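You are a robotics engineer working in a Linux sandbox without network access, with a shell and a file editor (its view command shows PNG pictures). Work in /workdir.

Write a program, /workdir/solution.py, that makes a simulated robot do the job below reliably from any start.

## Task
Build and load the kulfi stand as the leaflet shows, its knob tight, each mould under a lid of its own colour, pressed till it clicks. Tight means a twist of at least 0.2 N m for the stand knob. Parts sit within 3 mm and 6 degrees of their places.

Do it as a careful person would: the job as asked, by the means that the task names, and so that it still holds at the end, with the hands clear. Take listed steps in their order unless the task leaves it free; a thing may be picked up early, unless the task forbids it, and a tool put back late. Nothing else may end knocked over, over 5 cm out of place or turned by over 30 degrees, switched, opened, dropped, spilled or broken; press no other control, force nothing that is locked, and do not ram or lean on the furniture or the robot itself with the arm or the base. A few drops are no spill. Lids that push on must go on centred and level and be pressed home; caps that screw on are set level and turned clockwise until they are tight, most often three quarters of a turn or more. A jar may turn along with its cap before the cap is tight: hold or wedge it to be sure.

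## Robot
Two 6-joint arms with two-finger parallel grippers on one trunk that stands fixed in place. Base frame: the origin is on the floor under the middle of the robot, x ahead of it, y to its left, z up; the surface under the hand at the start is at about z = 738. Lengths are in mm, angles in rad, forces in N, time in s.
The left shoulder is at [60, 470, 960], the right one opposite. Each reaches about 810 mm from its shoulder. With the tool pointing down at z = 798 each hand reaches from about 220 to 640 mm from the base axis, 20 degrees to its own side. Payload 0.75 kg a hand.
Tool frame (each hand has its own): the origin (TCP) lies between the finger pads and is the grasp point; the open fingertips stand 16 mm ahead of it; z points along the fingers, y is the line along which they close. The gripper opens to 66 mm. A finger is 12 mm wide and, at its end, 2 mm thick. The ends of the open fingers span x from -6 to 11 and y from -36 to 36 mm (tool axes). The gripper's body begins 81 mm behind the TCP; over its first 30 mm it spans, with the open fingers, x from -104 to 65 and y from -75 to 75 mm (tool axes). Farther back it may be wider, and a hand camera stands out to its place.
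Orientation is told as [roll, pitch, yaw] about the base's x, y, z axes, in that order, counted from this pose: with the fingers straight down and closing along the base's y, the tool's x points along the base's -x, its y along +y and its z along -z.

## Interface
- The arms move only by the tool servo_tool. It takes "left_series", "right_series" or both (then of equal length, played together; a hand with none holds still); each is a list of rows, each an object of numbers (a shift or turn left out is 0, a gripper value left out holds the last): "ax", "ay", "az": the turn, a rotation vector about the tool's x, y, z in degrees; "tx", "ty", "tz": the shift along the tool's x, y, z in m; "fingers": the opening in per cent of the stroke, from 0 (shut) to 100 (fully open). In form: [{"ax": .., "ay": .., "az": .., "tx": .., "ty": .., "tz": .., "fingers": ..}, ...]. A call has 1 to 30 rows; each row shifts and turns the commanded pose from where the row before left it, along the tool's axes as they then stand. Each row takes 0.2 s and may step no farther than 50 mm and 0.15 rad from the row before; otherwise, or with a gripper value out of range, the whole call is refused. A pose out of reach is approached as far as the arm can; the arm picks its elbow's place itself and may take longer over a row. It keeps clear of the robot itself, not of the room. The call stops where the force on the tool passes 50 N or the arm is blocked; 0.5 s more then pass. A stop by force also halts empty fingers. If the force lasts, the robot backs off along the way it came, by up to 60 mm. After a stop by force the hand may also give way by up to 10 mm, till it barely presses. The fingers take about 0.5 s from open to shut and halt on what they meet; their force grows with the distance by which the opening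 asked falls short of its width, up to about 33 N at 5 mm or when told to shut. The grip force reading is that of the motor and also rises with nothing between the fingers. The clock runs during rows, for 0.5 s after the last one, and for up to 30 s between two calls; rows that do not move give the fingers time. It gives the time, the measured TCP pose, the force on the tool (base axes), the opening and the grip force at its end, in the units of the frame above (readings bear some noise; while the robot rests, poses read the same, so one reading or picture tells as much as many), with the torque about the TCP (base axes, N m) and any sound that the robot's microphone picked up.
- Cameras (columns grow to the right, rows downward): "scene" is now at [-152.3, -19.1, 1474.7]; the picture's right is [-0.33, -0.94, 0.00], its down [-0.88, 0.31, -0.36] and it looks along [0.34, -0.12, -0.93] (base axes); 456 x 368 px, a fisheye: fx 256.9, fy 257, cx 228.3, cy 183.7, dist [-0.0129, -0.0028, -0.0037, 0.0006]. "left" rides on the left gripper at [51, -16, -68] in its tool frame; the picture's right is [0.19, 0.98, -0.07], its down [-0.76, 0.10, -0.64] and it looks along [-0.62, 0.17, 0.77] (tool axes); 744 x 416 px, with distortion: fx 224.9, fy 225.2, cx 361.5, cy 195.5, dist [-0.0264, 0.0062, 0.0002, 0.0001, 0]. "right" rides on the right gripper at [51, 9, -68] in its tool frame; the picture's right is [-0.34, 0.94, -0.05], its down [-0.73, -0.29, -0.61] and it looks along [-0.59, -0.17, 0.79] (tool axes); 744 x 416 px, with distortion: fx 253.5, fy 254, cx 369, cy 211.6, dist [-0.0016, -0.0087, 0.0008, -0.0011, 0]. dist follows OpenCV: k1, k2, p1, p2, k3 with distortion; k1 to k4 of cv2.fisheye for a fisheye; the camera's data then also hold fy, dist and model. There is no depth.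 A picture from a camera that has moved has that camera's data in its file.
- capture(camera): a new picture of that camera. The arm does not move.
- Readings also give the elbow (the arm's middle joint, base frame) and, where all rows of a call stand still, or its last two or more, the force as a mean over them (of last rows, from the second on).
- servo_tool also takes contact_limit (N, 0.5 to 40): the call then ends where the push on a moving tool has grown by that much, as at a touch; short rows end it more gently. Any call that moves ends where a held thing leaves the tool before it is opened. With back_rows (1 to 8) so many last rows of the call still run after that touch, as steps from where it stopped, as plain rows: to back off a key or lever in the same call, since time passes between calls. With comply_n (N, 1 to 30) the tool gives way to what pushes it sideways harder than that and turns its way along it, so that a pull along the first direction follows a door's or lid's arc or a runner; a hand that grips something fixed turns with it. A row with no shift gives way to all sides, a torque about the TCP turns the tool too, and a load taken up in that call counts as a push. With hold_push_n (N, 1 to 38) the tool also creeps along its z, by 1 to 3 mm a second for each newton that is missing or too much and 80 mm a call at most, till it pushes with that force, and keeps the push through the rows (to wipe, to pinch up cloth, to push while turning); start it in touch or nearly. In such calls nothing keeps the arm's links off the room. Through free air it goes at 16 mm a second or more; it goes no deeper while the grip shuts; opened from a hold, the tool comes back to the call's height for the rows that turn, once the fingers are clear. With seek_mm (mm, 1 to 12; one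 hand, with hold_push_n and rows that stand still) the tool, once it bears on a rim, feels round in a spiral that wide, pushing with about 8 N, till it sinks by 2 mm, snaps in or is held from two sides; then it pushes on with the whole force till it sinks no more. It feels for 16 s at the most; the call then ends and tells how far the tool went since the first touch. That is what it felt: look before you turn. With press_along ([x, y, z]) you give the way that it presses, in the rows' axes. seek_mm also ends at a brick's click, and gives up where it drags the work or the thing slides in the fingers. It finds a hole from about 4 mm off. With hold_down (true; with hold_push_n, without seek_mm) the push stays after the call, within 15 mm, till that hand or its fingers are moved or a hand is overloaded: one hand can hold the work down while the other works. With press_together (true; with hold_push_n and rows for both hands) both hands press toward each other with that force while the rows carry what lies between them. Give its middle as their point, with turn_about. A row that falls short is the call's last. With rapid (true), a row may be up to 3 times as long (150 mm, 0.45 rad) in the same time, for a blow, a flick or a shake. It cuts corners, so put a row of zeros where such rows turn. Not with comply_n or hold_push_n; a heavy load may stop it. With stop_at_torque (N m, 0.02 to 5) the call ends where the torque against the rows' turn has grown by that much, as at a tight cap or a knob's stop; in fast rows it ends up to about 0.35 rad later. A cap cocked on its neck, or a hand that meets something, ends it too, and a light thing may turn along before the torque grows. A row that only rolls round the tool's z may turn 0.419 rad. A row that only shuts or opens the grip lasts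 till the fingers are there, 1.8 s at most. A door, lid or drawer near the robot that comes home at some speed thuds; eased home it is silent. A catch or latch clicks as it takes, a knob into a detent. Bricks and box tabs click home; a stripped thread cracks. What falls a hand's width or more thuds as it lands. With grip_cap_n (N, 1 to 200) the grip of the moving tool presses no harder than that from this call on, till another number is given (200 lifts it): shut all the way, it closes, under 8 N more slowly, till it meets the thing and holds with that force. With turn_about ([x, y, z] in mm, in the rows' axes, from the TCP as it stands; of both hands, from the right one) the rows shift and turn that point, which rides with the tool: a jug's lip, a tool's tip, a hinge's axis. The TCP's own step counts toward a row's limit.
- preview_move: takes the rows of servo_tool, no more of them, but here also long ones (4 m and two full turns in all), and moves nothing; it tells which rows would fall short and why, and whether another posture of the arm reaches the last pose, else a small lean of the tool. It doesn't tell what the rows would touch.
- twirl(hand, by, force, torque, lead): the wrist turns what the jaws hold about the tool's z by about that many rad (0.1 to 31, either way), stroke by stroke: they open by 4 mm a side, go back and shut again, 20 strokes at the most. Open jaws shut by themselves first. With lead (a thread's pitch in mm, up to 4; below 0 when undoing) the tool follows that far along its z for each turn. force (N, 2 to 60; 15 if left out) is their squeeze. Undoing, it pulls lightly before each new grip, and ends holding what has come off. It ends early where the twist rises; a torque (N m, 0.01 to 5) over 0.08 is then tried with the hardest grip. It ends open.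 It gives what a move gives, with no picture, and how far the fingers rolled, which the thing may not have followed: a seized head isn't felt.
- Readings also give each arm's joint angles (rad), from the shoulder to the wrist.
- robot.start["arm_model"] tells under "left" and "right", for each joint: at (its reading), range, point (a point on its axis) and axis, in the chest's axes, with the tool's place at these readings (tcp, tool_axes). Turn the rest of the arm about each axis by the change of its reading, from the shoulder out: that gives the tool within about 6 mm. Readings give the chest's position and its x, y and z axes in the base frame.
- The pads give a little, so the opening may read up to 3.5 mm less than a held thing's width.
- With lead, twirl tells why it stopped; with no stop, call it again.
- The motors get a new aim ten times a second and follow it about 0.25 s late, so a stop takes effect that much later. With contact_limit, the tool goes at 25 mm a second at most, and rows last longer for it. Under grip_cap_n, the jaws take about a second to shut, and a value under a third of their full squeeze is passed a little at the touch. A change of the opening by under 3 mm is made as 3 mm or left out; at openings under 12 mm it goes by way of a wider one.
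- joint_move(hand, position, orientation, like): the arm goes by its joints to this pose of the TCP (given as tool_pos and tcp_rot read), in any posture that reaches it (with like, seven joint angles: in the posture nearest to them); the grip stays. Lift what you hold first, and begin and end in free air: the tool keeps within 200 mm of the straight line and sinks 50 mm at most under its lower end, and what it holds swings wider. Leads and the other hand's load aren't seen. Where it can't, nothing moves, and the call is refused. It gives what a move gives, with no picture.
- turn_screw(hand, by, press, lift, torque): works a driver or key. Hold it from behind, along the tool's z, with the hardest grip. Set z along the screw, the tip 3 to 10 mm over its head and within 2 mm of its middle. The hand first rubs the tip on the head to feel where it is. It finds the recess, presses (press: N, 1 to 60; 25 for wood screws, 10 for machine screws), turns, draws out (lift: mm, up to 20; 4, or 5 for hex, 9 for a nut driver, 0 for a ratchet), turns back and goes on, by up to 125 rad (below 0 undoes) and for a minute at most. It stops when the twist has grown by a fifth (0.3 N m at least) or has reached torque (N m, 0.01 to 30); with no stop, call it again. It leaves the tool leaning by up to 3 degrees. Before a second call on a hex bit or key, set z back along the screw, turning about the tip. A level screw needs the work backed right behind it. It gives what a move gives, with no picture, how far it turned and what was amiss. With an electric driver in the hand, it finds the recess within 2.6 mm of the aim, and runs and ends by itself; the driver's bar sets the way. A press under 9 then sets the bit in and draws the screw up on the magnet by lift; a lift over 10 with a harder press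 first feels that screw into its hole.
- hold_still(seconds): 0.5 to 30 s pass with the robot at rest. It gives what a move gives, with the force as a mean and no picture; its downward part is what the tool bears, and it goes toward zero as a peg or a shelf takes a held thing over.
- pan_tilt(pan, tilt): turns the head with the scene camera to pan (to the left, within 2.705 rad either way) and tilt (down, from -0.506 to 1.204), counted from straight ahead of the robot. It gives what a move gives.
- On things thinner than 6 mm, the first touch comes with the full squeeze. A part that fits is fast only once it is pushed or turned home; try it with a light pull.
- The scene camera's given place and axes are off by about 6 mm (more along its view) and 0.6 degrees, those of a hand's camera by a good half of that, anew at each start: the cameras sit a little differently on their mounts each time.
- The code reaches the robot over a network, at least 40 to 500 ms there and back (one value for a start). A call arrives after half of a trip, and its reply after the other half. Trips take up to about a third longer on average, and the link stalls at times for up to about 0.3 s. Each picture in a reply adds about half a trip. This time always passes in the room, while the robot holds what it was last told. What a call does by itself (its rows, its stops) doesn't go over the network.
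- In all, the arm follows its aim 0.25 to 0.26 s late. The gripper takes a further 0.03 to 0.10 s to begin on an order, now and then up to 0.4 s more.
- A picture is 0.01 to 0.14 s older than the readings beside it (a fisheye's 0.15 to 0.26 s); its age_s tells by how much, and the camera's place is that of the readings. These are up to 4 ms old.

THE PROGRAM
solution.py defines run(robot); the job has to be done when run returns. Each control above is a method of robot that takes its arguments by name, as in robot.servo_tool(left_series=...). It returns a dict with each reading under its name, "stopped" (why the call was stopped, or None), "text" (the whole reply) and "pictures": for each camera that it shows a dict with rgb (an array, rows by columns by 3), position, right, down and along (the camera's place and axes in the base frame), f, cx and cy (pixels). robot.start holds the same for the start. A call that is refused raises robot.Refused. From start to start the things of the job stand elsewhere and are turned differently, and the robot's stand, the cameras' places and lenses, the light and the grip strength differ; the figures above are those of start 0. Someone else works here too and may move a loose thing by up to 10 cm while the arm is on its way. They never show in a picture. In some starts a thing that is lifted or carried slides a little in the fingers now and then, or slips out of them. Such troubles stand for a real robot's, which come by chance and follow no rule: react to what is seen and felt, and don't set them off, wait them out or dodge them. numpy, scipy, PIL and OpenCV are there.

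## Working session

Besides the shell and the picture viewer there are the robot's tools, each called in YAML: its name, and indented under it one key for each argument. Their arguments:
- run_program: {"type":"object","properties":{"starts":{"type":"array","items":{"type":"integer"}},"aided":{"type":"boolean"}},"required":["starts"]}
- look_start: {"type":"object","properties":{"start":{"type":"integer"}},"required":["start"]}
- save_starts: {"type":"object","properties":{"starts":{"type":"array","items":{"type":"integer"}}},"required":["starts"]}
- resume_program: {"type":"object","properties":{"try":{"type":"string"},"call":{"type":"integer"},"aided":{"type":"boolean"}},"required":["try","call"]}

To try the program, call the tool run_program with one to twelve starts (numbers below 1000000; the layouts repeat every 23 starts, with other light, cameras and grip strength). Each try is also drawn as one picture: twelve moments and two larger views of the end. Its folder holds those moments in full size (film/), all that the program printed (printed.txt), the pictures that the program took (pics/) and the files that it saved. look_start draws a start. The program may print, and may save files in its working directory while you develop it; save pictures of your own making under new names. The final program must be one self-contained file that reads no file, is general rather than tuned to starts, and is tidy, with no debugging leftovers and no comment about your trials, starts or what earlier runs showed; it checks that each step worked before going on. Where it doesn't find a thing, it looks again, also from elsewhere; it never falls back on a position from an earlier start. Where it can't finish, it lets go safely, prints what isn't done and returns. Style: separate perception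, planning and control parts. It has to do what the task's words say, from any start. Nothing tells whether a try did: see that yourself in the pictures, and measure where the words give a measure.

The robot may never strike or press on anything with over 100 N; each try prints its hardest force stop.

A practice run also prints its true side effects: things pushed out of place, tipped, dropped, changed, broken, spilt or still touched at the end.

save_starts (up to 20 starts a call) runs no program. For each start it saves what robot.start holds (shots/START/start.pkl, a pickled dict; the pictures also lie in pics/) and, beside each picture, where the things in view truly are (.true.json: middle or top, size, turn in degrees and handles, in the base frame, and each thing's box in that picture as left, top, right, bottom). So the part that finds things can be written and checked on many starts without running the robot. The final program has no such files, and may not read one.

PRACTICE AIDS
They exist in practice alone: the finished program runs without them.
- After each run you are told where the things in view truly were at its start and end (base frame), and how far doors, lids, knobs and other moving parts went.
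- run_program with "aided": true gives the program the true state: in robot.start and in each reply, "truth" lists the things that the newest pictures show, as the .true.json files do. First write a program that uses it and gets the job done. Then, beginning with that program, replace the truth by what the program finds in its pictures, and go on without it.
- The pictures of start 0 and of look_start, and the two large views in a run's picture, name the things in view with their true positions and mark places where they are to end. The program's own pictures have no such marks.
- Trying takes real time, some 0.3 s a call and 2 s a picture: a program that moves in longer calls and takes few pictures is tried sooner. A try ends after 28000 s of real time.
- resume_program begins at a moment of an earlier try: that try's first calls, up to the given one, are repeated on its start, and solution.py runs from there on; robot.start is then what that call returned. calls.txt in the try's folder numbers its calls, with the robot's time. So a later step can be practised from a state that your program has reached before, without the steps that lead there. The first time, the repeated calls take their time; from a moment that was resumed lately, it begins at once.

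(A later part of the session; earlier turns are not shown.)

```bash
cd /workdir && cat dev/e4.py && cat dev/an6.py && cat dev/an7.py
```

```text
import pickle
class A:
    def __init__(s,robot,h):
        s.r=robot;s.h=h;s.st=robot.start;s.K=Kinematics(robot.start['arm_model'][h],np.array(robot.start['chest position']))
        s.aim=s.K.inverse(Pose(s.read().p,TOOL_DOWN));s.log=[]
    def read(s): return Pose(np.array(s.st[s.h+'_tool_pos']),Rotation.from_euler('xyz',s.st[s.h+'_tcp_rot']).as_matrix()@TOOL_DOWN)
    def q(s): return s.K.inverse(s.read())
    def play(s,aims,tag='',fingers=None,**k):
        rows=[]
        A=[];prev=s.aim
        for a in aims:
            d=s.K.forward(prev).inverse()@s.K.forward(a);n=int(max(length(d.p)/45,length(turn_vector(d.R))/.135))+1
            A+=list(np.linspace(prev,a,n+1)[1:]);prev=a
        for a in A:
            d=s.K.forward(s.aim).inverse()@s.K.forward(a);s.aim=np.array(a)
            rows.append(dict(zip(('tx','ty','tz','ax','ay','az'),np.r_[d.p/1000,turn_vector(d.R)/DEG].tolist())))
        if fingers is not None: rows[0]['fingers']=fingers
        s.st=s.r.servo_tool(**{s.h+'_series':rows},**k)
        s.log.append((tag,s.aim,s.q(),s.st[s.h+'_contact_force']+s.st[s.h+'_moment'],s.st['stopped']))
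        if s.st['stopped']: s.aim=s.q()
    def go(s,pose,n=20,**k):
        q=s.K.inverse(pose);t=np.linspace(0,1,n+1)[1:];t=t*t*(3-2*t)
        s.play(list(s.aim+t[:,None]*(q-s.aim))+[q],**k)
def run(robot):
    f=open('out.txt','w');np.set_printoptions(suppress=True,linewidth=200,precision=1)
    a=A(robot,'left');half=np.array([2,19.5,6,1.8,1.6,1.2])/1e3;d=np.array([1,1,1,1,-1,1])
    b=A(robot,'right');b.go(Pose(np.array([300,-450,1000.]),tool_axes(0)))
    rng=np.random.default_rng(0)
    for back,mode in((.008,0),(.012,0),(.02,0),(.012,1),(.02,1),(.012,2)):
      for rep in range(3):
        P=Pose(np.array([330,20,850])+rng.uniform(-50,50,3),tool_axes(-1,.1));qd=a.K.inverse(P)
        a.go(P);aim=qd+d*half;E=[];QE=[]
        for it in range(7):
            r=aim-d*(2*half+back)
            a.play([r,r,aim,aim] if mode==0 else [r,r,aim-d*back,aim-d*back/2,aim,aim] if mode==1 else [r,r,aim,aim,aim,aim,aim,aim])
            e=a.read().p-P.p;E.append('%.1f/%.1f'%(length(e[:2]),e[2]));QE.append(a.q()-aim)
            aim=aim+(qd-a.q())*(1 if it<1 else .6)
        print(back,mode,*E,'sd',np.std(QE[1:],0)*1e3,'bias',(np.mean(QE[1:],0)+d*half)*1e3,file=f)
    z=robot.start['truth'][0]['foot_top_z'][0]
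    P=Pose(np.array([320,40,z+40]),tool_axes(-1,0));a.go(P,fingers=0)
    for k in range(22):
        a.play([a.aim+np.array([0,.01,0,0,0,0])]*3,'q2')
        if a.st['left_contact_force'][2]>22: break
    for j,st,n in((2,.005,6),(2,-.005,8),(2,.005,4),(4,.006,5),(4,-.006,9),(4,.006,4),(3,.006,5),(3,-.006,9),(3,.006,4),(0,.004,5),(0,-.004,9),(0,.004,4)):
        for k in range(n): a.play([a.aim+np.eye(6)[j]*st]*3,'q%d'%(j+1))
    a.go(P.moved([0,0,60]))
    pickle.dump(a.log,open('log.pkl','wb'));f.close()
import pickle,sys
exec(open('../src/a_geometry.py').read()+open('../src/b_vision.py').read())
np.set_printoptions(suppress=True,linewidth=200,precision=2)
def cyl(r,z0,z1,ch): return [Ring(r,z1,ch,-1),Ring(r,z0,ch,1),Flank(r,z0,r,z1,ch,1)]
LID=lambda c:cyl(23,-5,5,c)
TOP=lambda c:[Ring(18.7,0,c+' fill',1),Ring(18.7,-1,c+' fill',-1)]
HOLE=[Ring(15,0,'dark',1),Ring(15,-1.5,'dark',-1)]
DISC=[Ring(81,0,'light',count=64)]+[r._replace(middle=tuple(57*heading(k*np.pi/3)[:2]),count=16) for k in range(6) for r in HOLE]
def fingers(view,tool,gap):
    for s in(-1,1):
        g=gap/2
        P=[(x,s*(g+y),z) for z,xs,ys in[(18,(-4,9),(-2,4)),(-45,(-17,22),(0,26)),(-58,(-20,25),(0,30))] for x in xs for y in ys]
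        view.clear[view.hull(tool.at(P),6)]=0
cn=dict(yell='yellow',mang='yellow',pink='pink',rose='pink',gree='green',pist='green')
def dots(im,view,shape,pose,u,col):
    for p in view.project(pose.at(outline(view,shape,pose,u).points)): cv2.circle(im,tuple((p*16).astype(int).clip(-1e5,1e5).astype(int).tolist()),10,col,-1,cv2.LINE_AA,4)
if __name__=='__main__':
  out={};ims=[]
  for s in(0,2,7):
    L=pickle.load(open(f'../runs/006_start{s}/log.pkl','rb'))
    T=[e for e in L if e['tag']=='park'][0]['reply']['truth']
    u=(T[0]['size'][0]+[t for t in T if 'disc' in t['name']][0]['size'][0])/2/162.2
    recs=[]
    for n,e in enumerate([e for e in L if e['name']=='capture' and e['tag']!='park']):
        h=e['args']['camera'];v=View(e['reply']['pictures'][h]);st=e['state']
        tool=Pose(np.array(st[h+'_tool_pos']),Rotation.from_euler('xyz',st[h+'_tcp_rot']).as_matrix()@TOOL_DOWN)
        fingers(v,tool,66);im=(v.rgb*(.6+.4*v.clear[...,None])+40*(1-v.clear[...,None])).astype(np.uint8);obs=[]
        for i,t in enumerate(T):
            items=[]
            def inview(p):
                q=v.project(p);return v.pose.local(p)[2]>30 and -20<q[0]<764 and -20<q[1]<436 and length(p-v.pose.p)<520
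            if 'lid' in t['name'] and t['tilt']==0: items=[(LID(cn[t['name'][:4]]),upright(t['centre'][:2]+[t['foot_top_z'][0]+5*u]),(i,0))]
            if 'kulfi mould' in t['name']: items=[(TOP(cn[t['name'][:4]]),upright(t['centre'][:2]+[t['foot_top_z'][1]]),(i,0))]
            items=[(a,search(v,a,b,u,8+0.08*length(b.p-v.pose.p))[0][1],c,b.p) for a,b,c in items if inview(b.p)]
            if 'disc' in t['name']:
                b=upright(t['centre'][:2]+[t['foot_top_z'][0]+3*u],t['yaw']*DEG)
                if inview(b.p):
                    sc,g=max((search(v,DISC,upright(b.p,t['yaw']*DEG+a),u,30,blur=2)[0] for a in(-.08,-.04,0,.04,.08)),key=lambda a:a[0])
                    f=fit(v,DISC,g,u,tilt=.1,spin=.1,reaches=(10,8,6,4,3,2));dots(im,v,DISC[:1],f.pose,u,(0,0,255))
                    if f.support>.3: items=[(HOLE,f.pose@upright(57*u*heading(k*np.pi/3)),(i,k),b.at(57*u*heading(k*np.pi/3))) for k in range(6)]+[(DISC[:1],f.pose,(i,6),b.p)]
            for sh,g,key,P in items:
                f=fit(v,sh,g,u,reaches=(6,4,3,2,2))
                ok=f.support>.75 and f.seen>.7
                dots(im,v,sh,f.pose,u,(0,255,255) if ok else (255,0,0))
                if ok: obs.append((key,t['name'],P,v.pose.local(f.pose.p)))
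        recs.append(dict(h=h,tag=e['tag'],state={k:a for k,a in st.items() if k not in('truth','text')},cam=tuple(v.pose),tool=tuple(tool),obs=obs,f=v.focal[0],cmd=e['cmd'][h]))
        if n in(4,15,50) : ims.append(cv2.resize(im,None,fx=.8,fy=.8,interpolation=cv2.INTER_AREA))
    out[s]=recs; print(s,u,[len(r['obs']) for r in recs])
  pickle.dump(out,open('cal.pkl','wb'))
  cv2.imwrite('../v/a.png',np.vstack([np.hstack(ims[i:i+3]) for i in(0,3,6)])[...,::-1])
import pickle,sys
exec(open('../src/a_geometry.py').read())
from scipy.optimize import least_squares
np.set_printoptions(suppress=True,linewidth=200,precision=1)
D=pickle.load(open('cal.pkl','rb'))
def setup(s,h):
    st=pickle.load(open(f'../shots/{s}/start.pkl','rb'))
    K=Kinematics(st['arm_model'][h],np.array([0,0,960.]))
    recs=[r for r in D[s] if r['h']==h]
    Q=np.array([K.joints(r['state'][h+'_joint angles']) for r in recs])
    M=[K.forward(q).inverse()@Pose(*r['cam']) for q,r in zip(Q,recs)]
    mount=Pose(np.mean([m.p for m in M],0),Rotation.from_matrix([m.R for m in M]).mean().as_matrix())
    Q2=np.array([K.inverse(Pose(*r['cam'])@mount.inverse()) for r in recs])
    return K,recs,Q2,mount,np.std(Q2-Q,0)*1000
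def grav(K,Q):
    tool,ax,pt=K.chain(Q)
    g=np.array([0,0,-9.81])
    coms=[(0.9,(pt[:,1]+pt[:,2])/2,2),(0.7,(pt[:,2]+pt[:,3])/2,3),(0.8,pt[:,3]+tool.R[:,:,2]*85-tool.R[:,:,0]*10,6)]
    T=np.zeros(Q.shape)
    for m,c,n in coms: T[:,:n]+=np.einsum('njk,njk->nj',ax,np.cross(c[:,None]-pt,m*g))[:,:n]/1000
    return T
def solve(s,h,model,show=False):
    K,recs,Q,mount,sd=setup(s,h)
    keys=sorted({o[0] for r in recs for o in r['obs']})
    O=[(i,keys.index(o[0]),o[2],o[3],0 if 'lid' in o[1] else 1 if 'kulfi' in o[1] else 2 if o[0][1]<6 else 3) for i,r in enumerate(recs) for o in r['obs']]
    vi,li,P,X,cl=[np.array(a) for a in zip(*O)];f=recs[0]['f']
    G=grav(K,Q)
    lag=np.array([q-K.inverse(Pose(*r['cmd'])) for q,r in zip(Q,recs)]);lag-=np.median(lag,0)
    blocks=dict(off=[40 if 'o' in model else 1e-3]*6,mp=[3]*3,mr=[7]*3,L=sum([[2,2,1] if len([1 for k2 in keys if k2[0]==k[0]])>1 else [.4,.4,1] for k in keys],[]))
    if 'g' in model: blocks['g']=[1e-3,10,15,50,50,50]
    if 's' in model: blocks['s']=[1e-3,1e-3,1e-3,20,20,20]
    if 'l' in model: blocks['l']=[1]*6
    if 'b' in model: blocks['bp']=[3]*3;blocks['br']=[10]*3
    if 'k' in model: blocks['k']=[20]*6
    if 'h' in model: blocks['h']=[20]*12
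    if 'w' in model: blocks['w']=[50]*3
    if 'p' in model: blocks['p']=[5]*3
    if 't' in model: blocks['t']=[50]*3
    if 'a' in model: blocks['a']=[50]*3
    if 'r' in model: blocks['r']=[50]*6
    if 'W' in model: blocks['W']=[50]*9
    if 'P' in model: blocks['P']=[10]*9
    if 'F' in model: blocks['F']=[15]*(6*len(recs))
    sig=np.concatenate(list(blocks.values()));idx=dict(zip(blocks,np.split(np.arange(len(sig)),np.cumsum([len(b) for b in blocks.values()])[:-1])))
    def pred(x):
        x=x*sig;g=lambda k:x[idx[k]] if k in idx else 0
        dq=g('off')+g('g')*(G-G.mean(0)*[1,1,1,0,0,0])+g('s')*np.tanh(G/.02)+g('l')*lag*1000+g('k')*(Q-Q.mean(0))
        if 'h' in idx: dq=dq+g('h')[:6]*np.sin(Q)+g('h')[6:]*np.cos(Q)
        if 'F' in idx: dq=dq+g('F').reshape(-1,6)
        t=K.forward(Q+dq/1000)
        if 'r' in idx: t=Pose(t.p,K.forward(Q+(dq+g('r'))/1000).R)
        if 'w' in idx: t=Pose(t.p,turn(g('w')/1000)@t.R)
        if 'a' in idx: t=Pose(t.p,turn(about(2,Q[:,0])@g('a')/1000)@t.R)
        if 'W' in idx: t=Pose(t.p,turn((t.p-t.p.mean(0))@g('W').reshape(3,3)/1e6)@t.R)
        if 'P' in idx: t=Pose(t.p+(t.p-t.p.mean(0))@g('P').reshape(3,3)/1e3,t.R)
        if 't' in idx: t=Pose(t.p,t.R@turn(g('t')/1000))
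        p=t.p+g('p')+t.R@(mount.p+g('mp'));R=t.R@turn(g('mr')/1000)@mount.R
        if 'bp' in idx: B=turn(g('br')/1000);p=(p-K.shoulder)@B.T+K.shoulder+g('bp');R=B@R
        return np.einsum('nij,ni->nj',R[vi],P+g('L').reshape(-1,3)[li]-p[vi])
    def res(x): return np.r_[((unit(pred(x))-unit(X))*f/.4).ravel(),x]
    x=np.zeros(len(sig));w=np.ones(len(X))
    for it in range(10):
        r=res(x);J=np.stack([(res(x+1e-4*e)-r)/1e-4 for e in np.eye(len(x))],1)
        W=np.r_[np.repeat(w,3),np.ones(len(x))]
        x=x-np.linalg.solve(J.T@(J*W[:,None]),J.T@(r*W))
        e=length(unit(pred(x))-unit(X))*f;w=1/(1+(e/max(2*np.median(e),.5))**2)
    print(s,h,model,'med %.2f p90 %.2f'%(np.median(e),np.percentile(e,90)),*([f'{k}{(x*sig)[idx[k]]}' for k in idx if k not in 'LF'] if show else []))
    return locals()
if __name__=='__main__':
  import io,contextlib
  for m in sys.argv[1:]:
    out=[]
    for s in D:
      for h in HANDS:
        if m.endswith('!'): r=solve(s,h,m,True)
        else:
          with contextlib.redirect_stdout(io.StringIO()): r=solve(s,h,m)
        out.append('%.3f/%.2f'%(np.median(r['e']),np.percentile(r['e'],85)))
    print(m.ljust(8),*out)
```

```bash
cd /workdir && cat dev/an9.py && cat dev/lib0.py && cat tab.py mont.py && python tab.py | head -80
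```

```text
from an6 import *
views=[]
for s in range(32):
    d=pickle.load(open(f'../shots/{s}/start.pkl','rb'))
    for h in HANDS:
        v=View(d['pictures'][h]);v.pose=Pose(np.array(d[h+'_tool_pos']),Rotation.from_euler('xyz',d[h+'_tcp_rot']).as_matrix()@TOOL_DOWN).inverse()@v.pose;views.append(v)
# per finger: far edge (x,y at z=14; x,y at z=-36), tip (y,z), near edge (x,y at z=14; x,y at z=-16)
g=np.array([[-2,33,-20,37,33,16,7,34.5,14,42]]*2,float).ravel()
def shape(g):
    out=[]
    for s,a in zip((-1,1),[g[:10]]*2):
        out+=[Line((a[0],s*a[1],14),(a[2],s*a[3],-36),(-1,-s,0),'dark',12),Line((0,s*a[4],a[5]),(5,s*a[4],a[5]),(0,-s,1),'dark',5),Line((a[6],s*a[7],14),(a[8],s*a[9],-16),(1,0,0),'dark',10)]
    return out
I=Pose(np.zeros(3),np.eye(3));grid=np.array(list(itertools.product(np.arange(-10,10.1,1),np.arange(-10,10.1,1),np.arange(-12,12.1,2))))
off=[grid[match_scores(v,shape(g),I,1,grid,blur=3).argmax()] for v in views];g0=g.copy()
anchor=np.zeros((64,6));anchor[[0,1,4,5,14,15],:3]=-np.array([[-1.6,-1.6,2.6],[-5,3,-.3],[3.1,-.7,-.7],[4,1.6,-9.9],[3.8,2.9,3.7],[-2.3,-1.1,1.1]])
poses=[I.moved(o) for o in off];tot=np.zeros((64,6));tot[:,:3]=off
for it,reach in enumerate((14,10,8,6,4,3,2,2)):
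    A=[];B=[]
    for k,v in enumerate(views):
        p=poses[k];m=outline(v,shape(g),p,1);P=p.at(m.points);px=v.project(P);o,f=nearest_edges(v,m,px,reach,4)
        bs=np.einsum("nkc,nc->nk", v.project(P[:, None] + 0.01 * np.eye(3)) - px[:, None],m.normals) / 0.01
        J=np.zeros((len(P),20+6*64));J[:,20+6*k:26+6*k]=np.hstack([bs,np.cross(P-v.pose.p,bs)])
        for j in range(20): J[:,j]=np.sum(bs*(outline(v,shape(g+np.eye(20)[j]),p,1).points-m.points),1)
        A.append(J[f]);B.append(o[f])
    A=np.vstack(A);B=np.concatenate(B);pr=np.r_[[1/90]*4+[1e6]+[1/90]*15,np.tile([1/12]*3+[1/.006**2]*3,64)];e=0*B
    for k in (0,1,4,5,14,15): pr[20+6*k:23+6*k]=[4,4,1]
    for sp in(reach,reach/2,reach/4):
        W=A.T/(1+(e/sp)**2)/.25;d=np.linalg.solve(W@A+np.diag(pr),W@B-pr*np.r_[g-g0,(tot-anchor).ravel()]);e=B-A@d
    g+=d[:20];dd=d[20:].reshape(-1,6);tot+=dd
    poses=[Pose(v.pose.p+turn(x[3:])@(p.p-v.pose.p)+x[:3],turn(x[3:])@p.R) for v,p,x in zip(views,poses,dd)]
    print(len(B),np.median(abs(e)).round(2),end='; ')
print();print(g.reshape(2,-1));print(tot.std(0)*[1,1,1,1e3,1e3,1e3],tot[::2].mean(0),tot[1::2].mean(0));print(-tot[[0,1,4,5,14,15]]*[1,1,1,1e3,1e3,1e3])
ims=[]
for k in(0,5,14,21):
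    im=views[k].rgb.astype(np.uint8);dots(im,views[k],shape(g),poses[k],1,(255,0,0));ims.append(im[60:,150:600])
cv2.imwrite('../v/a.png',np.hstack(ims)[...,::-1])
import numpy as np, cv2, pickle, time
from scipy.spatial.transform import Rotation as Rot
R0=np.diag([-1.,1,-1])
def rpy2R(r): return Rot.from_euler('xyz',r).as_matrix()@R0
def R2rpy(R): return Rot.from_matrix(R@R0).as_euler('xyz')
def ori(yaw=0,pitch=0,roll=0): return rpy2R(np.radians([roll,pitch,yaw]))
LOG=[]
class Bot:
    def __init__(s,robot):
        s.r=robot; s.last=robot.start; s.cmd={h:s.pose(h) for h in('left','right')}
    def pose(s,h): return np.array(s.last[h+'_tool_pos']),rpy2R(s.last[h+'_tcp_rot'])
    def call(s,name,tag='',**k):
        r=getattr(s.r,name)(**k)
        if 'left_tool_pos' in r: s.last=r
        LOG.append(dict(name=name,tag=tag,args=k,reply=dict(r),state={a:b for a,b in s.last.items() if a!='pictures'},cmd=dict(s.cmd)))
        return r
    def rows(s,p0,Ra,p,R,step=40,ang=0.13,n=None):
        rv=Rot.from_matrix(Ra.T@R).as_rotvec()
        if n is None: n=int(max(1,np.ceil(np.linalg.norm(p-p0)/step),np.ceil(np.linalg.norm(rv)/ang)))
        out=[];Rc=Ra
        for i in range(n):
            t=Rc.T@(p-p0)/n/1000; a=np.degrees(rv/n)
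            out.append(dict(tx=float(t[0]),ty=float(t[1]),tz=float(t[2]),ax=float(a[0]),ay=float(a[1]),az=float(a[2])))
            Rc=Rc@Rot.from_rotvec(rv/n).as_matrix()
        return out
    def go(s,h,p,R,fingers=None,step=40,rest=0,verbose=True,**k):
        p=np.array(p,float)
        rows=s.rows(*s.cmd[h],p,R,step)+[{} for _ in range(rest)]
        if fingers is not None: rows[0]['fingers']=fingers
        for i in range(0,len(rows),30):
            r=s.call('servo_tool',**{h+'_series':rows[i:i+30]},**k)
        s.cmd[h]=(p,R)
        q,Q=s.pose(h)
        notes=[l for l in r['text'].split('\n') if not l.startswith(('left_','right_','chest','head','time','left joints','right joints'))]
        if notes: print('   NOTE',notes)
        if r['stopped'] or 'out of reach' in r['text']: s.cmd[h]=(q,Q)
        if verbose: print('go',h,p.round(1),'err',(q-p).round(1),np.degrees(Rot.from_matrix(Q@R.T).as_rotvec()).round(1),'F',r[h+'_contact_force'],r['stopped'],list(r.get('pictures',{})),r['time'])
        return r
    def cap(s,c,tag=''):
        return s.call('capture',tag=tag,camera=c)
def save():
    pickle.dump(LOG,open('log.pkl','wb'))

def truth(r,name):
    return [t for t in r.get('truth',[]) if name in t['name']]
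def radial(h,p):
    return np.degrees(np.arctan2(p[1]-(470 if h=='left' else -470),p[0]-60))
def run(robot):
    try: main(robot)
    finally: save()
import json,glob,pickle,sys
for s in range(32):
    th={}
    for c in ['scene','left','right']:
        for t in json.load(open(f'shots/{s}/pics/000_{c}.true.json'))['things']:
            th[(t['name'],tuple(t['centre']))]=t
    d=pickle.load(open(f'shots/{s}/start.pkl','rb'))
    print('==',s,len(th),d['left_tool_pos'],d['right_tool_pos'],d['head pan, tilt'])
    for k,t in th.items():
        if 'mould lid' in k[0] or 'kulfi mould' in k[0]: continue
        print('   ',t['name'],t['centre'],t['size'],t['yaw'],t['tilt'],t['foot_top_z'], {a:b for a,b in t.items() if a not in('name','centre','size','yaw','tilt','foot_top_z','box')})
    print('    M',[(k[0][:4],)+tuple(int(x) for x in k[1][:2]) for k in th if 'kulfi mould' in k[0]], set((tuple(t['size']),t['tilt'],tuple(t['foot_top_z'])) for k,t in th.items() if 'kulfi mould' in k[0]))
    print('    L',[(k[0][:4],)+tuple(int(x) for x in k[1]) for k in th if 'mould lid' in k[0]], set((tuple(t['size']),t['tilt']) for k,t in th.items() if 'mould lid' in k[0]))
import sys,cv2,numpy as np
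# usage: mont.py out cols scale files...
out,cols,sc=sys.argv[1],int(sys.argv[2]),float(sys.argv[3])
ims=[]
for f in sys.argv[4:]:
    crop=None
    if ':' in f:
        f,c=f.split(':'); crop=[int(x) for x in c.split(',')]
    im=cv2.imread(f)
    if crop: im=im[crop[1]:crop[3],crop[0]:crop[2]]
    im=cv2.resize(im,None,fx=sc,fy=sc,interpolation=cv2.INTER_CUBIC if sc>1 else cv2.INTER_AREA)
    cv2.putText(im,'/'.join(f.split('/')[-3:]).replace('/pics','').replace('.png',''),(3,12),0,0.4,(0,255,255),1)
    ims.append(im)
h=max(i.shape[0] for i in ims);w=max(i.shape[1] for i in ims)
rows=(len(ims)+cols-1)//cols
M=np.zeros((rows*h,cols*w,3),np.uint8)
for k,i in enumerate(ims):
    r,c=divmod(k,cols);M[r*h:r*h+i.shape[0],c*w:c*w+i.shape[1]]=i
cv2.imwrite(out,M)
== 0 16 [380.4, 288.9, 1081.9] [343.1, -86.5, 1004.5] [-0.337, 1.201]
    kulfi stand base [482.0, 10.0, 777.0] [162.0, 162.0, 79.0] -87.0 0 [738.0, 817.0] {}
    spacer tube [664.0, -79.0, 759.0] [21.0, 21.0, 42.0] -166.0 0 [738.0, 780.0] {}
    mould holder disc [641.0, -256.0, 754.0] [162.0, 162.0, 17.0] 1.0 0 [745.0, 762.0] {}
    stand knob [415.0, -123.0, 750.0] [26.0, 26.0, 25.0] -39.0 0 [738.0, 762.0] {}
    M [('pist', 613, 345), ('rose', 631, 204), ('mang', 556, 266), ('pist', 565, 196), ('rose', 622, 274), ('mang', 548, 336)] {((40.0, 40.0, 92.0), 0, (745.0, 837.0))}
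    L [('gree', 406, 421, 748), ('pink', 496, 254, 755), ('yell', 503, 178, 755), ('gree', 474, 319, 755), ('pink', 426, 256, 755), ('yell', 441, 174, 755)] {((46.0, 46.0, 20.0), 0)}
== 1 16 [374.0, 394.9, 1072.4] [289.5, -24.6, 1052.9] [-0.161, 0.991]
    kulfi stand base [442.0, 101.0, 785.0] [162.0, 162.0, 79.0] -78.0 0 [745.0, 825.0] {}
    spacer tube [613.0, -3.0, 767.0] [21.0, 21.0, 42.0] 129.0 0 [745.0, 788.0] {}
    mould holder disc [569.0, -167.0, 762.0] [162.0, 162.0, 17.0] 97.0 0 [753.0, 770.0] {}
    stand knob [394.0, -180.0, 758.0] [26.0, 26.0, 25.0] -166.0 0 [746.0, 770.0] {}
    M [('pist', 651, 429), ('rose', 641, 288), ('mang', 580, 363), ('pist', 575, 292), ('rose', 646, 358), ('mang', 585, 433)] {((40.0, 40.0, 91.0), 0, (753.0, 844.0))}
    L [('gree', 396, 424, 756), ('pink', 518, 355, 763), ('yell', 503, 286, 763), ('gree', 495, 474, 763), ('pink', 456, 386, 763), ('yell', 450, 306, 763)] {((46.0, 46.0, 20.0), 0)}
== 2 16 [410.5, 277.1, 1040.5] [281.4, -71.0, 1083.2] [0.169, 1.075]
    kulfi stand base [514.0, 40.0, 774.0] [169.0, 169.0, 83.0] 157.0 0 [732.0, 815.0] {}
    spacer tube [446.0, -331.0, 762.0] [22.0, 22.0, 44.0] 9.0 0 [740.0, 785.0] {}
    mould holder disc [599.0, -227.0, 749.0] [169.0, 169.0, 18.0] 105.0 0 [740.0, 758.0] {}
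    stand knob [472.0, -234.0, 753.0] [28.0, 28.0, 26.0] -162.0 0 [740.0, 766.0] {}
    M [('pist', 664, 333), ('rose', 650, 185), ('mang', 588, 266), ('pist', 581, 192), ('rose', 657, 259), ('mang', 595, 339)] {((41.0, 41.0, 96.0), 0, (740.0, 836.0))}
    L [('gree', 440, 350, 751), ('pink', 529, 275, 751), ('yell', 519, 198, 751), ('gree', 518, 340, 751), ('pink', 452, 281, 751), ('yell', 445, 212, 751)] {((48.0, 48.0, 21.0), 0)}
== 3 16 [346.2, 234.6, 1091.4] [352.0, -38.4, 1020.1] [0.119, 0.808]
    kulfi stand base [590.0, 19.0, 788.0] [175.0, 175.0, 85.0] 13.0 0 [745.0, 831.0] {}
    spacer tube [398.0, -179.0, 776.0] [22.0, 22.0, 46.0] -178.0 0 [754.0, 799.0] {}
    mould holder disc [573.0, -322.0, 763.0] [174.0, 174.0, 18.0] 119.0 0 [754.0, 772.0] {}
    stand knob [376.0, -300.0, 767.0] [28.0, 28.0, 26.0] 16.0 0 [754.0, 780.0] {}
    M [('mang', 566, 262), ('rose', 652, 203), ('pist', 618, 352), ('mang', 549, 337), ('rose', 635, 278), ('pist', 582, 188)] {((43.0, 43.0, 99.0), 0, (754.0, 852.0))}
    L [('yell', 486, 151, 764), ('pink', 494, 254, 764), ('gree', 431, 389, 756), ('yell', 392, 170, 761), ('pink', 434, 218, 764), ('gree', 485, 326, 764)] {((49.0, 49.0, 22.0), 11), ((49.0, 49.0, 22.0), 0)}
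== 4 16 [393.6, 415.3, 1017.6] [352.3, -32.5, 973.8] [0.539, 0.648]
    kulfi stand base [529.0, 83.0, 785.0] [165.0, 165.0, 81.0] -99.0 0 [745.0, 825.0] {}
    spacer tube [451.0, -130.0, 774.0] [21.0, 21.0, 43.0] 123.0 0 [752.0, 795.0] {}
    mould holder disc [594.0, -151.0, 761.0] [165.0, 165.0, 17.0] -48.0 0 [752.0, 770.0] {}
    stand knob [443.0, -237.0, 765.0] [27.0, 27.0, 25.0] 121.0 0 [752.0, 777.0] {}
    M [('pist', 662, 438), ('rose', 668, 294), ('mang', 598, 363), ('pist', 601, 291), ('rose', 665, 366), ('mang', 595, 435)] {((40.0, 40.0, 93.0), 0, (752.0, 845.0))}
    L [('gree', 460, 489, 759), ('pink', 528, 371, 763), ('yell', 534, 294, 763), ('gree', 524, 443, 763), ('pink', 463, 355, 763), ('yell', 459, 278, 763)] {((47.0, 47.0, 21.0), 0), ((47.0, 47.0, 21.0), 12)}
== 5 16 [397.8, 347.0, 1028.3] [285.6, -54.0, 1066.5] [-0.166, 0.817]
    kulfi stand base [572.0, 3.0, 785.0] [168.0, 168.0, 82.0] 89.0 0 [744.0, 826.0] {}
    spacer tube [449.0, -349.0, 774.0] [21.0, 21.0, 44.0] 158.0 0 [752.0, 796.0] {}
    mould holder disc [585.0, -240.0, 761.0] [168.0, 168.0, 18.0] -176.0 0 [752.0, 769.0] {}
    stand knob [430.0, -181.0, 764.0] [27.0, 27.0, 25.0] -105.0 0 [752.0, 777.0] {}
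    M [('rose', 623, 220), ('mang', 554, 291), ('pist', 621, 366), ('rose', 622, 293), ('mang', 552, 365), ('pist', 555, 218)] {((41.0, 41.0, 95.0), 0, (752.0, 846.0))}
    L [('pink', 491, 283, 762), ('yell', 491, 214, 762), ('gree', 418, 367, 762), ('pink', 426, 292, 762), ('yell', 407, 151, 759), ('gree', 479, 375, 762)] {((47.0, 47.0, 21.0), 0), ((47.0, 47.0, 21.0), 11)}
== 6 16 [424.1, 219.2, 978.2] [349.2, -54.7, 977.9] [-0.339, 0.555]
    kulfi stand base [465.0, -22.0, 786.0] [174.0, 174.0, 85.0] -116.0 0 [744.0, 829.0] {}
    spacer tube [379.0, -365.0, 775.0] [22.0, 22.0, 46.0] 157.0 0 [752.0, 797.0] {}
    mould holder disc [508.0, -281.0, 761.0] [174.0, 174.0, 18.0] 71.0 0 [752.0, 770.0] {}
    stand knob [378.0, -223.0, 765.0] [28.0, 28.0, 26.0] -10.0 0 [752.0, 778.0] {}
    M [('pist', 640, 315), ('rose', 641, 163), ('mang', 570, 239), ('pist', 570, 163), ('rose', 641, 239), ('mang', 569, 315)] {((43.0, 43.0, 98.0), 0, (752.0, 850.0))}
    L [('gree', 408, 343, 762), ('pink', 490, 228, 763), ('yell', 505, 155, 763), ('gree', 519, 359, 763), ('pink', 426, 234, 763), ('yell', 422, 167, 763)] {((49.0, 49.0, 22.0), 19), ((49.0, 49.0, 22.0), 0)}
== 7 16 [325.2, 263.6, 1070.4] [343.1, -84.4, 977.3] [-0.188, 0.826]
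    kulfi stand base [547.0, 27.0, 783.0] [184.0, 184.0, 90.0] -102.0 0 [739.0, 828.0] {}
    spacer tube [615.0, -140.0, 771.0] [23.0, 23.0, 48.0] -123.0 0 [747.0, 795.0] {}
    mould holder disc [611.0, -301.0, 757.0] [183.0, 183.0, 19.0] 103.0 0 [747.0, 766.0] {}
    stand knob [429.0, -335.0, 761.0] [30.0, 30.0, 28.0] 24.0 0 [747.0, 775.0] {}
    M [('pist', 690, 375), ('mang', 606, 304), ('rose', 671, 216), ('pist', 597, 225), ('mang', 616, 384), ('rose', 680, 295)] {((45.0, 45.0, 104.0), 0, (747.0, 851.0))}
    L [('gree', 443, 417, 759), ('yell', 527, 237, 759), ('pink', 524, 301, 759), ('gree', 534, 389, 759), ('yell', 442, 242, 759), ('pink', 457, 310, 759)] {((52.0, 52.0, 23.0), 0)}
== 8 16 [346.1, 235.6, 1075.5] [348.4, -60.8, 970.1] [0.26, 1.114]
    kulfi stand base [537.0, 30.0, 780.0] [170.0, 170.0, 83.0] -79.0 0 [739.0, 822.0] {}
    spacer tube [448.0, -187.0, 761.0] [22.0, 22.0, 45.0] -40.0 0 [739.0, 783.0] {}
    mould holder disc [654.0, -305.0, 755.0] [170.0, 170.0, 18.0] -115.0 0 [747.0, 764.0] {}
    stand knob [504.0, -298.0, 759.0] [28.0, 28.0, 26.0] 43.0 0 [747.0, 772.0] {}
    M [('mang', 621, 259), ('rose', 687, 181), ('pist', 694, 330), ('mang', 625, 333), ('rose', 691, 255), ('pist', 618, 184)] {((42.0, 42.0, 96.0), 0, (747.0, 843.0))}
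    L [('yell', 546, 194, 757), ('pink', 557, 268, 757), ('gree', 466, 402, 753), ('yell', 479, 191, 757), ('pink', 470, 305, 757), ('gree', 552, 400, 754)] {((48.0, 48.0, 21.0), 11), ((48.0, 48.0, 21.0), 0)}
== 9 16 [370.5, 256.5, 1074.4] [344.5, -79.3, 974.2] [-0.044, 0.524]
    kulfi stand base [470.0, 22.0, 786.0] [160.0, 160.0, 78.0] -99.0 0 [747.0, 825.0] {}
    spacer tube [438.0, -325.0, 775.0] [20.0, 20.0, 42.0] -62.0 0 [754.0, 796.0] {}
    mould holder disc [553.0, -266.0, 763.0] [159.0, 159.0, 17.0] 160.0 0 [754.0, 771.0] {}
    stand knob [379.0, -231.0, 766.0] [26.0, 26.0, 24.0] -69.0 0 [754.0, 778.0] {}
    M [('pist', 634, 346), ('mang', 559, 287), ('rose', 613, 208), ('pist', 549, 218), ('mang', 570, 355), ('rose', 623, 277)] {((39.0, 39.0, 90.0), 0, (754.0, 844.0))}
    L [('gree', 399, 376, 761), ('yell', 494, 229, 764), ('pink', 490, 287, 764), ('gree', 496, 357, 764), ('yell', 405, 180, 761), ('pink', 429, 304, 764)] {((45.0, 45.0, 20.0), 11), ((45.0, 45.0, 20.0), 0)}
== 10 16 [404.2, 254.3, 1048.3] [288.2, -33.5, 1051.8] [0.372, 0.508]
    kulfi stand base [514.0, 14.0, 790.0] [177.0, 177.0, 86.0] -90.0 0 [747.0, 833.0] {}
    spacer tube [454.0, -347.0, 778.0] [23.0, 23.0, 46.0] 70.0 0 [755.0, 801.0] {}
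    mould holder disc [562.0, -268.0, 764.0] [176.0, 176.0, 19.0] 121.0 0 [755.0, 773.0] {}
    stand knob [380.0, -233.0, 768.0] [29.0, 29.0, 27.0] -68.0 0 [755.0, 782.0] {}
    M [('pist', 649, 349), ('mang', 577, 272), ('rose', 649, 195), ('pist', 577, 195), ('mang', 577, 349), ('rose', 649, 272)] {((43.0, 43.0, 100.0), 0, (755.0, 855.0))}
    L [('gree', 439, 368, 766), ('yell', 477, 168, 766), ('pink', 517, 277, 766), ('gree', 510, 339, 766), ('yell', 396, 209, 763), ('pink', 438, 279, 766)] {((50.0, 50.0, 22.0), 14), ((50.0, 50.0, 22.0), 0)}
== 11 16 [434.8, 353.8, 1038.7] [352.6, -23.8, 963.3] [-0.127, 1.143]
    kulfi stand base [423.0, 17.0, 772.0] [173.0, 173.0, 85.0] -24.0 0 [730.0, 815.0] {}
    spacer tube [445.0, -284.0, 761.0] [22.0, 22.0, 45.0] 36.0 0 [738.0, 783.0] {}Traceback (most recent call last):
  File "/workdir/tab.py", line 11, in <module>
    print('   ',t['name'],t['centre'],t['size'],t['yaw'],t['tilt'],t['foot_top_z'], {a:b for a,b in t.items() if a not in('name','centre','size','yaw','tilt','foot_top_z','box')})
    ~~~~~^^^^^^^^^^^^^^^^^^^^^^^^^^^^^^^^^^^^^^^^^^^^^^^^^^^^^^^^^^^^^^^^^^^^^^^^^^^^^^^^^^^^^^^^^^^^^^^^^^^^^^^^^^^^^^^^^^^^^^^^^^^^^^^^^^^^^^^^^^^^^^^^^^^^^^^^^^^^^^^^^^^^^^^^^^
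BrokenPipeError: [Errno 32] Broken pipe
```

View /workdir/start0/pics/000_scene.png

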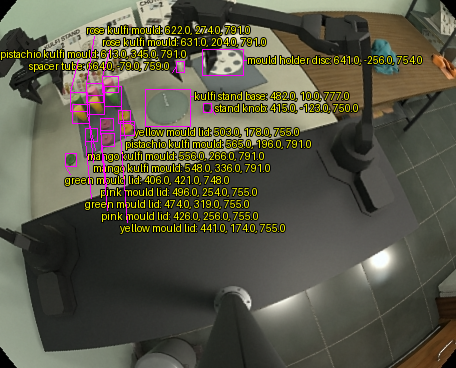

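```bash
cd /workdir && ls runs/006_start0/pics | head -20; cat dev/e2.py | head -80; python mont.py v/a.png 2 2.2 $(for s in 0 2 7; do echo $(ls runs/006_start$s/pics/*scene.png | sed -n 2p):60,60,400,260; done)
```

```text
000_left.json
000_left.png
000_right.json
000_right.png
000_scene.json
000_scene.png
005_scene.json
005_scene.png
007_left.json
007_left.png
010_left.json
010_left.png
012_left.json
012_left.png
015_left.json
015_left.png
017_left.json
017_left.png
020_left.json
020_left.png
def main(robot):
    b=Bot(robot)
    r=b.call('pan_tilt',pan=0.0,tilt=0.8)
    b.go('left',[300,330,1050],ori(0))
    b.go('right',[400,-60,950],ori(0))
    b.go('left',[400,150,1030],ori(-90,-45)); b.cap('left')
    b.go('right',[400,-60,950],ori(90));  b.cap('left'); b.cap('scene')
    b.go('left',[300,420,1050],ori(0))
    ps=radial('right',[482,10])
    b.go('right',[460,-15,880],ori(ps,-25)); b.cap('right')
    b.go('right',[482,10,840],ori(ps,-25)); b.cap('right')
    b.go('right',[482,10,790],ori(ps,-25),step=15); b.cap('right')
    r=b.go('right',[482,10,790],ori(ps,-25),fingers=0,rest=3); b.cap('right'); print(r['text'])
    r=b.go('right',[462,10,790],ori(ps,-25),step=5,contact_limit=25); print(r['text'])
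    print(truth(b.cap('scene'),'base'))
    if not r['stopped']:
        r=b.go('right',[380,10,790],ori(ps,-25),step=5,contact_limit=25); print(r['text'])
        r=b.go('right',[380,10,790],ori(ps+45,-25),step=5); print(r['text'])
    p,R=b.cmd['right']
    b.go('right',p,R,fingers=100,rest=3)
    b.go('right',p+[0,0,100],R); b.cap('right')
    print(truth(b.cap('scene'),'base'))
```

View /workdir/v/a.png

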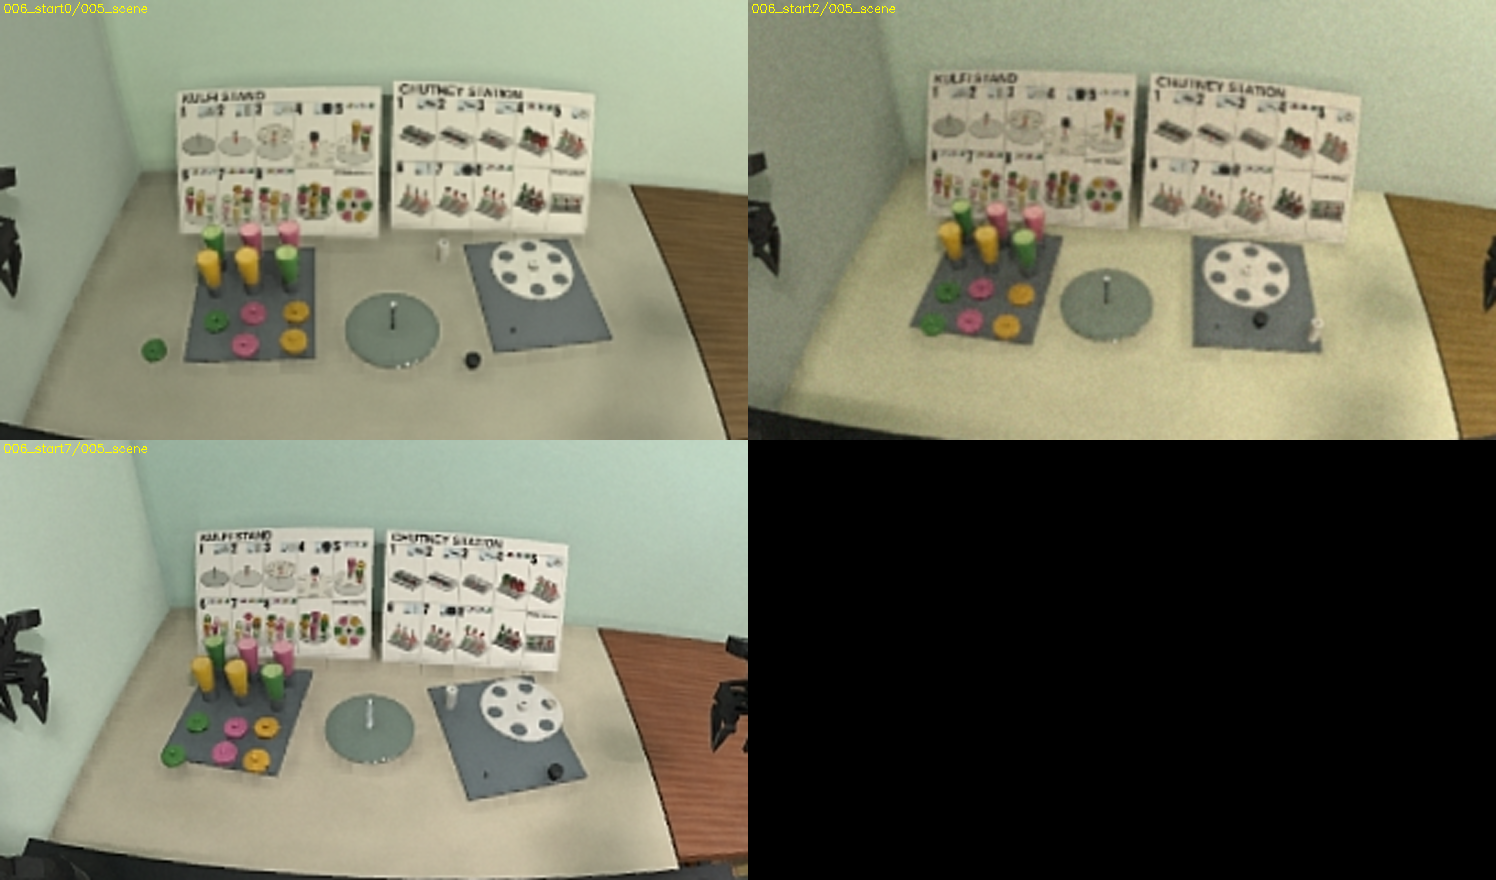

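```bash
cd /workdir && cat dev/e3.py; ls v; ls runs/004_start0/pics | grep png | tr '\n' ' '; cat runs/004_start0/calls.txt | head -40
```

```text
def orient(yaw,lean=0,az=0):
    return Rot.from_rotvec(np.radians(lean)*np.array([np.sin(np.radians(az)),-np.cos(np.radians(az)),0])).as_matrix()@rz(np.radians(yaw))@R0
def okq(h,p,R):
    q=ik(h,p,R,np.array([0,.5,1,0,1.5,0]))
    return q is not None and q[1]<1.15 and q[2]>0.5 and abs(q[5])<2.8 and 0.4<q[4]<2.1 and abs(q[3])<1.2
def main(robot):
    b=Bot(robot)
    b.call('pan_tilt',pan=0.05,tilt=0.8)
    park={'left':[300,560,1020],'right':[300,-540,1020]}
    for h in park: b.go(h,park[h],ori(0))
    r=b.cap('scene','park')
    T=r['truth']
    rng=np.random.default_rng(1)
    for h in ('left','right'):
        if h=='left': tg=[np.array(t['centre']) for t in T if 'lid' in t['name']]
        else: tg=[np.array(t['centre']) for t in T if 'disc' in t['name']]*5+[np.array(t['centre']) for t in T if 'yellow' in t['name']]
        P=[]
        while len(P)<26:
            t=tg[rng.integers(len(tg))]
            az=radial(h,t)
            yaw=az+rng.uniform(-110,110)
            R=orient(yaw,rng.uniform(-8,35),az+rng.uniform(-30,30))
            d=rng.uniform(150,330)
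            look=np.array([-0.25+rng.uniform(-.1,.1),rng.uniform(-.25,.25),0.97])
            p=t-R@(look*d)-R@np.array([51,0,-68])
            if p[2]<(900 if h=='left' else 860) or p[0]>620 or p[0]<280 or not okq(h,p,R): continue
            if p[0]>560 and p[2]<930: continue
            P.append((yaw,p,R))
        P.sort(key=lambda a:a[0])
        for yaw,p,R in P:
            b.go(h,p,R,rest=2,verbose=False); b.cap(h,'cal')
        # fine steps
        t=np.mean(tg[:5],0); t[2]=900; t[0]=min(t[0],520)
        R=orient(radial(h,t),10,radial(h,t))
        b.go(h,t,R,rest=2)
        q=ik(h,t,R,np.array([0,.5,1,0,1.5,0]))
        for k,dq in enumerate([.003]*20+[-.003]*30+[.003]*26):
            q=q+dq*np.array([1,1,-1,1,1,1])
            b.go(h,*fk(h,q),verbose=False); LOG[-1]['tag']='fine'
            if k%5==4: b.cap(h,'fine')
        b.go(h,park[h],ori(0))
a.png
b.png
000_left.png 000_right.png 000_scene.png 007_scene.png 009_left.png 011_left.png 014_left.png 016_left.png 018_left.png 020_left.png 023_left.png 026_left.png 028_left.png 032_right.png 035_right.png 037_right.png 039_right.png 042_right.png 044_right.png 046_right.png 048_right.png 1 1.4 s pan_tilt
2 3.7 s servo_tool
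3 4.6 s servo_tool
4 5.5 s servo_tool
5 7.6 s servo_tool
6 7.8 s capture
7 10.6 s servo_tool
8 10.8 s capture
9 12.5 s servo_tool
10 12.7 s capture
11 14.1 s servo_tool
12 14.3 s capture
13 15.3 s servo_tool
14 15.5 s capture
15 16.4 s servo_tool
16 16.6 s capture
17 18.1 s servo_tool
18 18.3 s capture
19 19.8 s servo_tool
20 20.0 s capture
21 21.6 s servo_tool
22 23.1 s servo_tool
23 23.3 s capture
24 24.7 s servo_tool
25 24.9 s capture
26 26.9 s servo_tool
27 29.5 s servo_tool
28 29.7 s capture
29 31.4 s servo_tool
30 31.5 s capture
31 33.1 s servo_tool
32 33.3 s capture
33 34.5 s servo_tool
34 34.7 s capture
35 36.9 s servo_tool
36 37.0 s capture
37 38.5 s servo_tool
38 38.6 s capture
39 40.2 s servo_tool
40 40.4 s capture
```

```bash
cd /workdir && python mont.py v/a.png 3 0.8 $(for n in 009 011 014 016 020 026; do echo runs/004_start0/pics/${n}_left.png; done) $(for n in 032 035 039 042 046 048; do echo runs/004_start0/pics/${n}_right.png; done)
```

```text
(no output)
```

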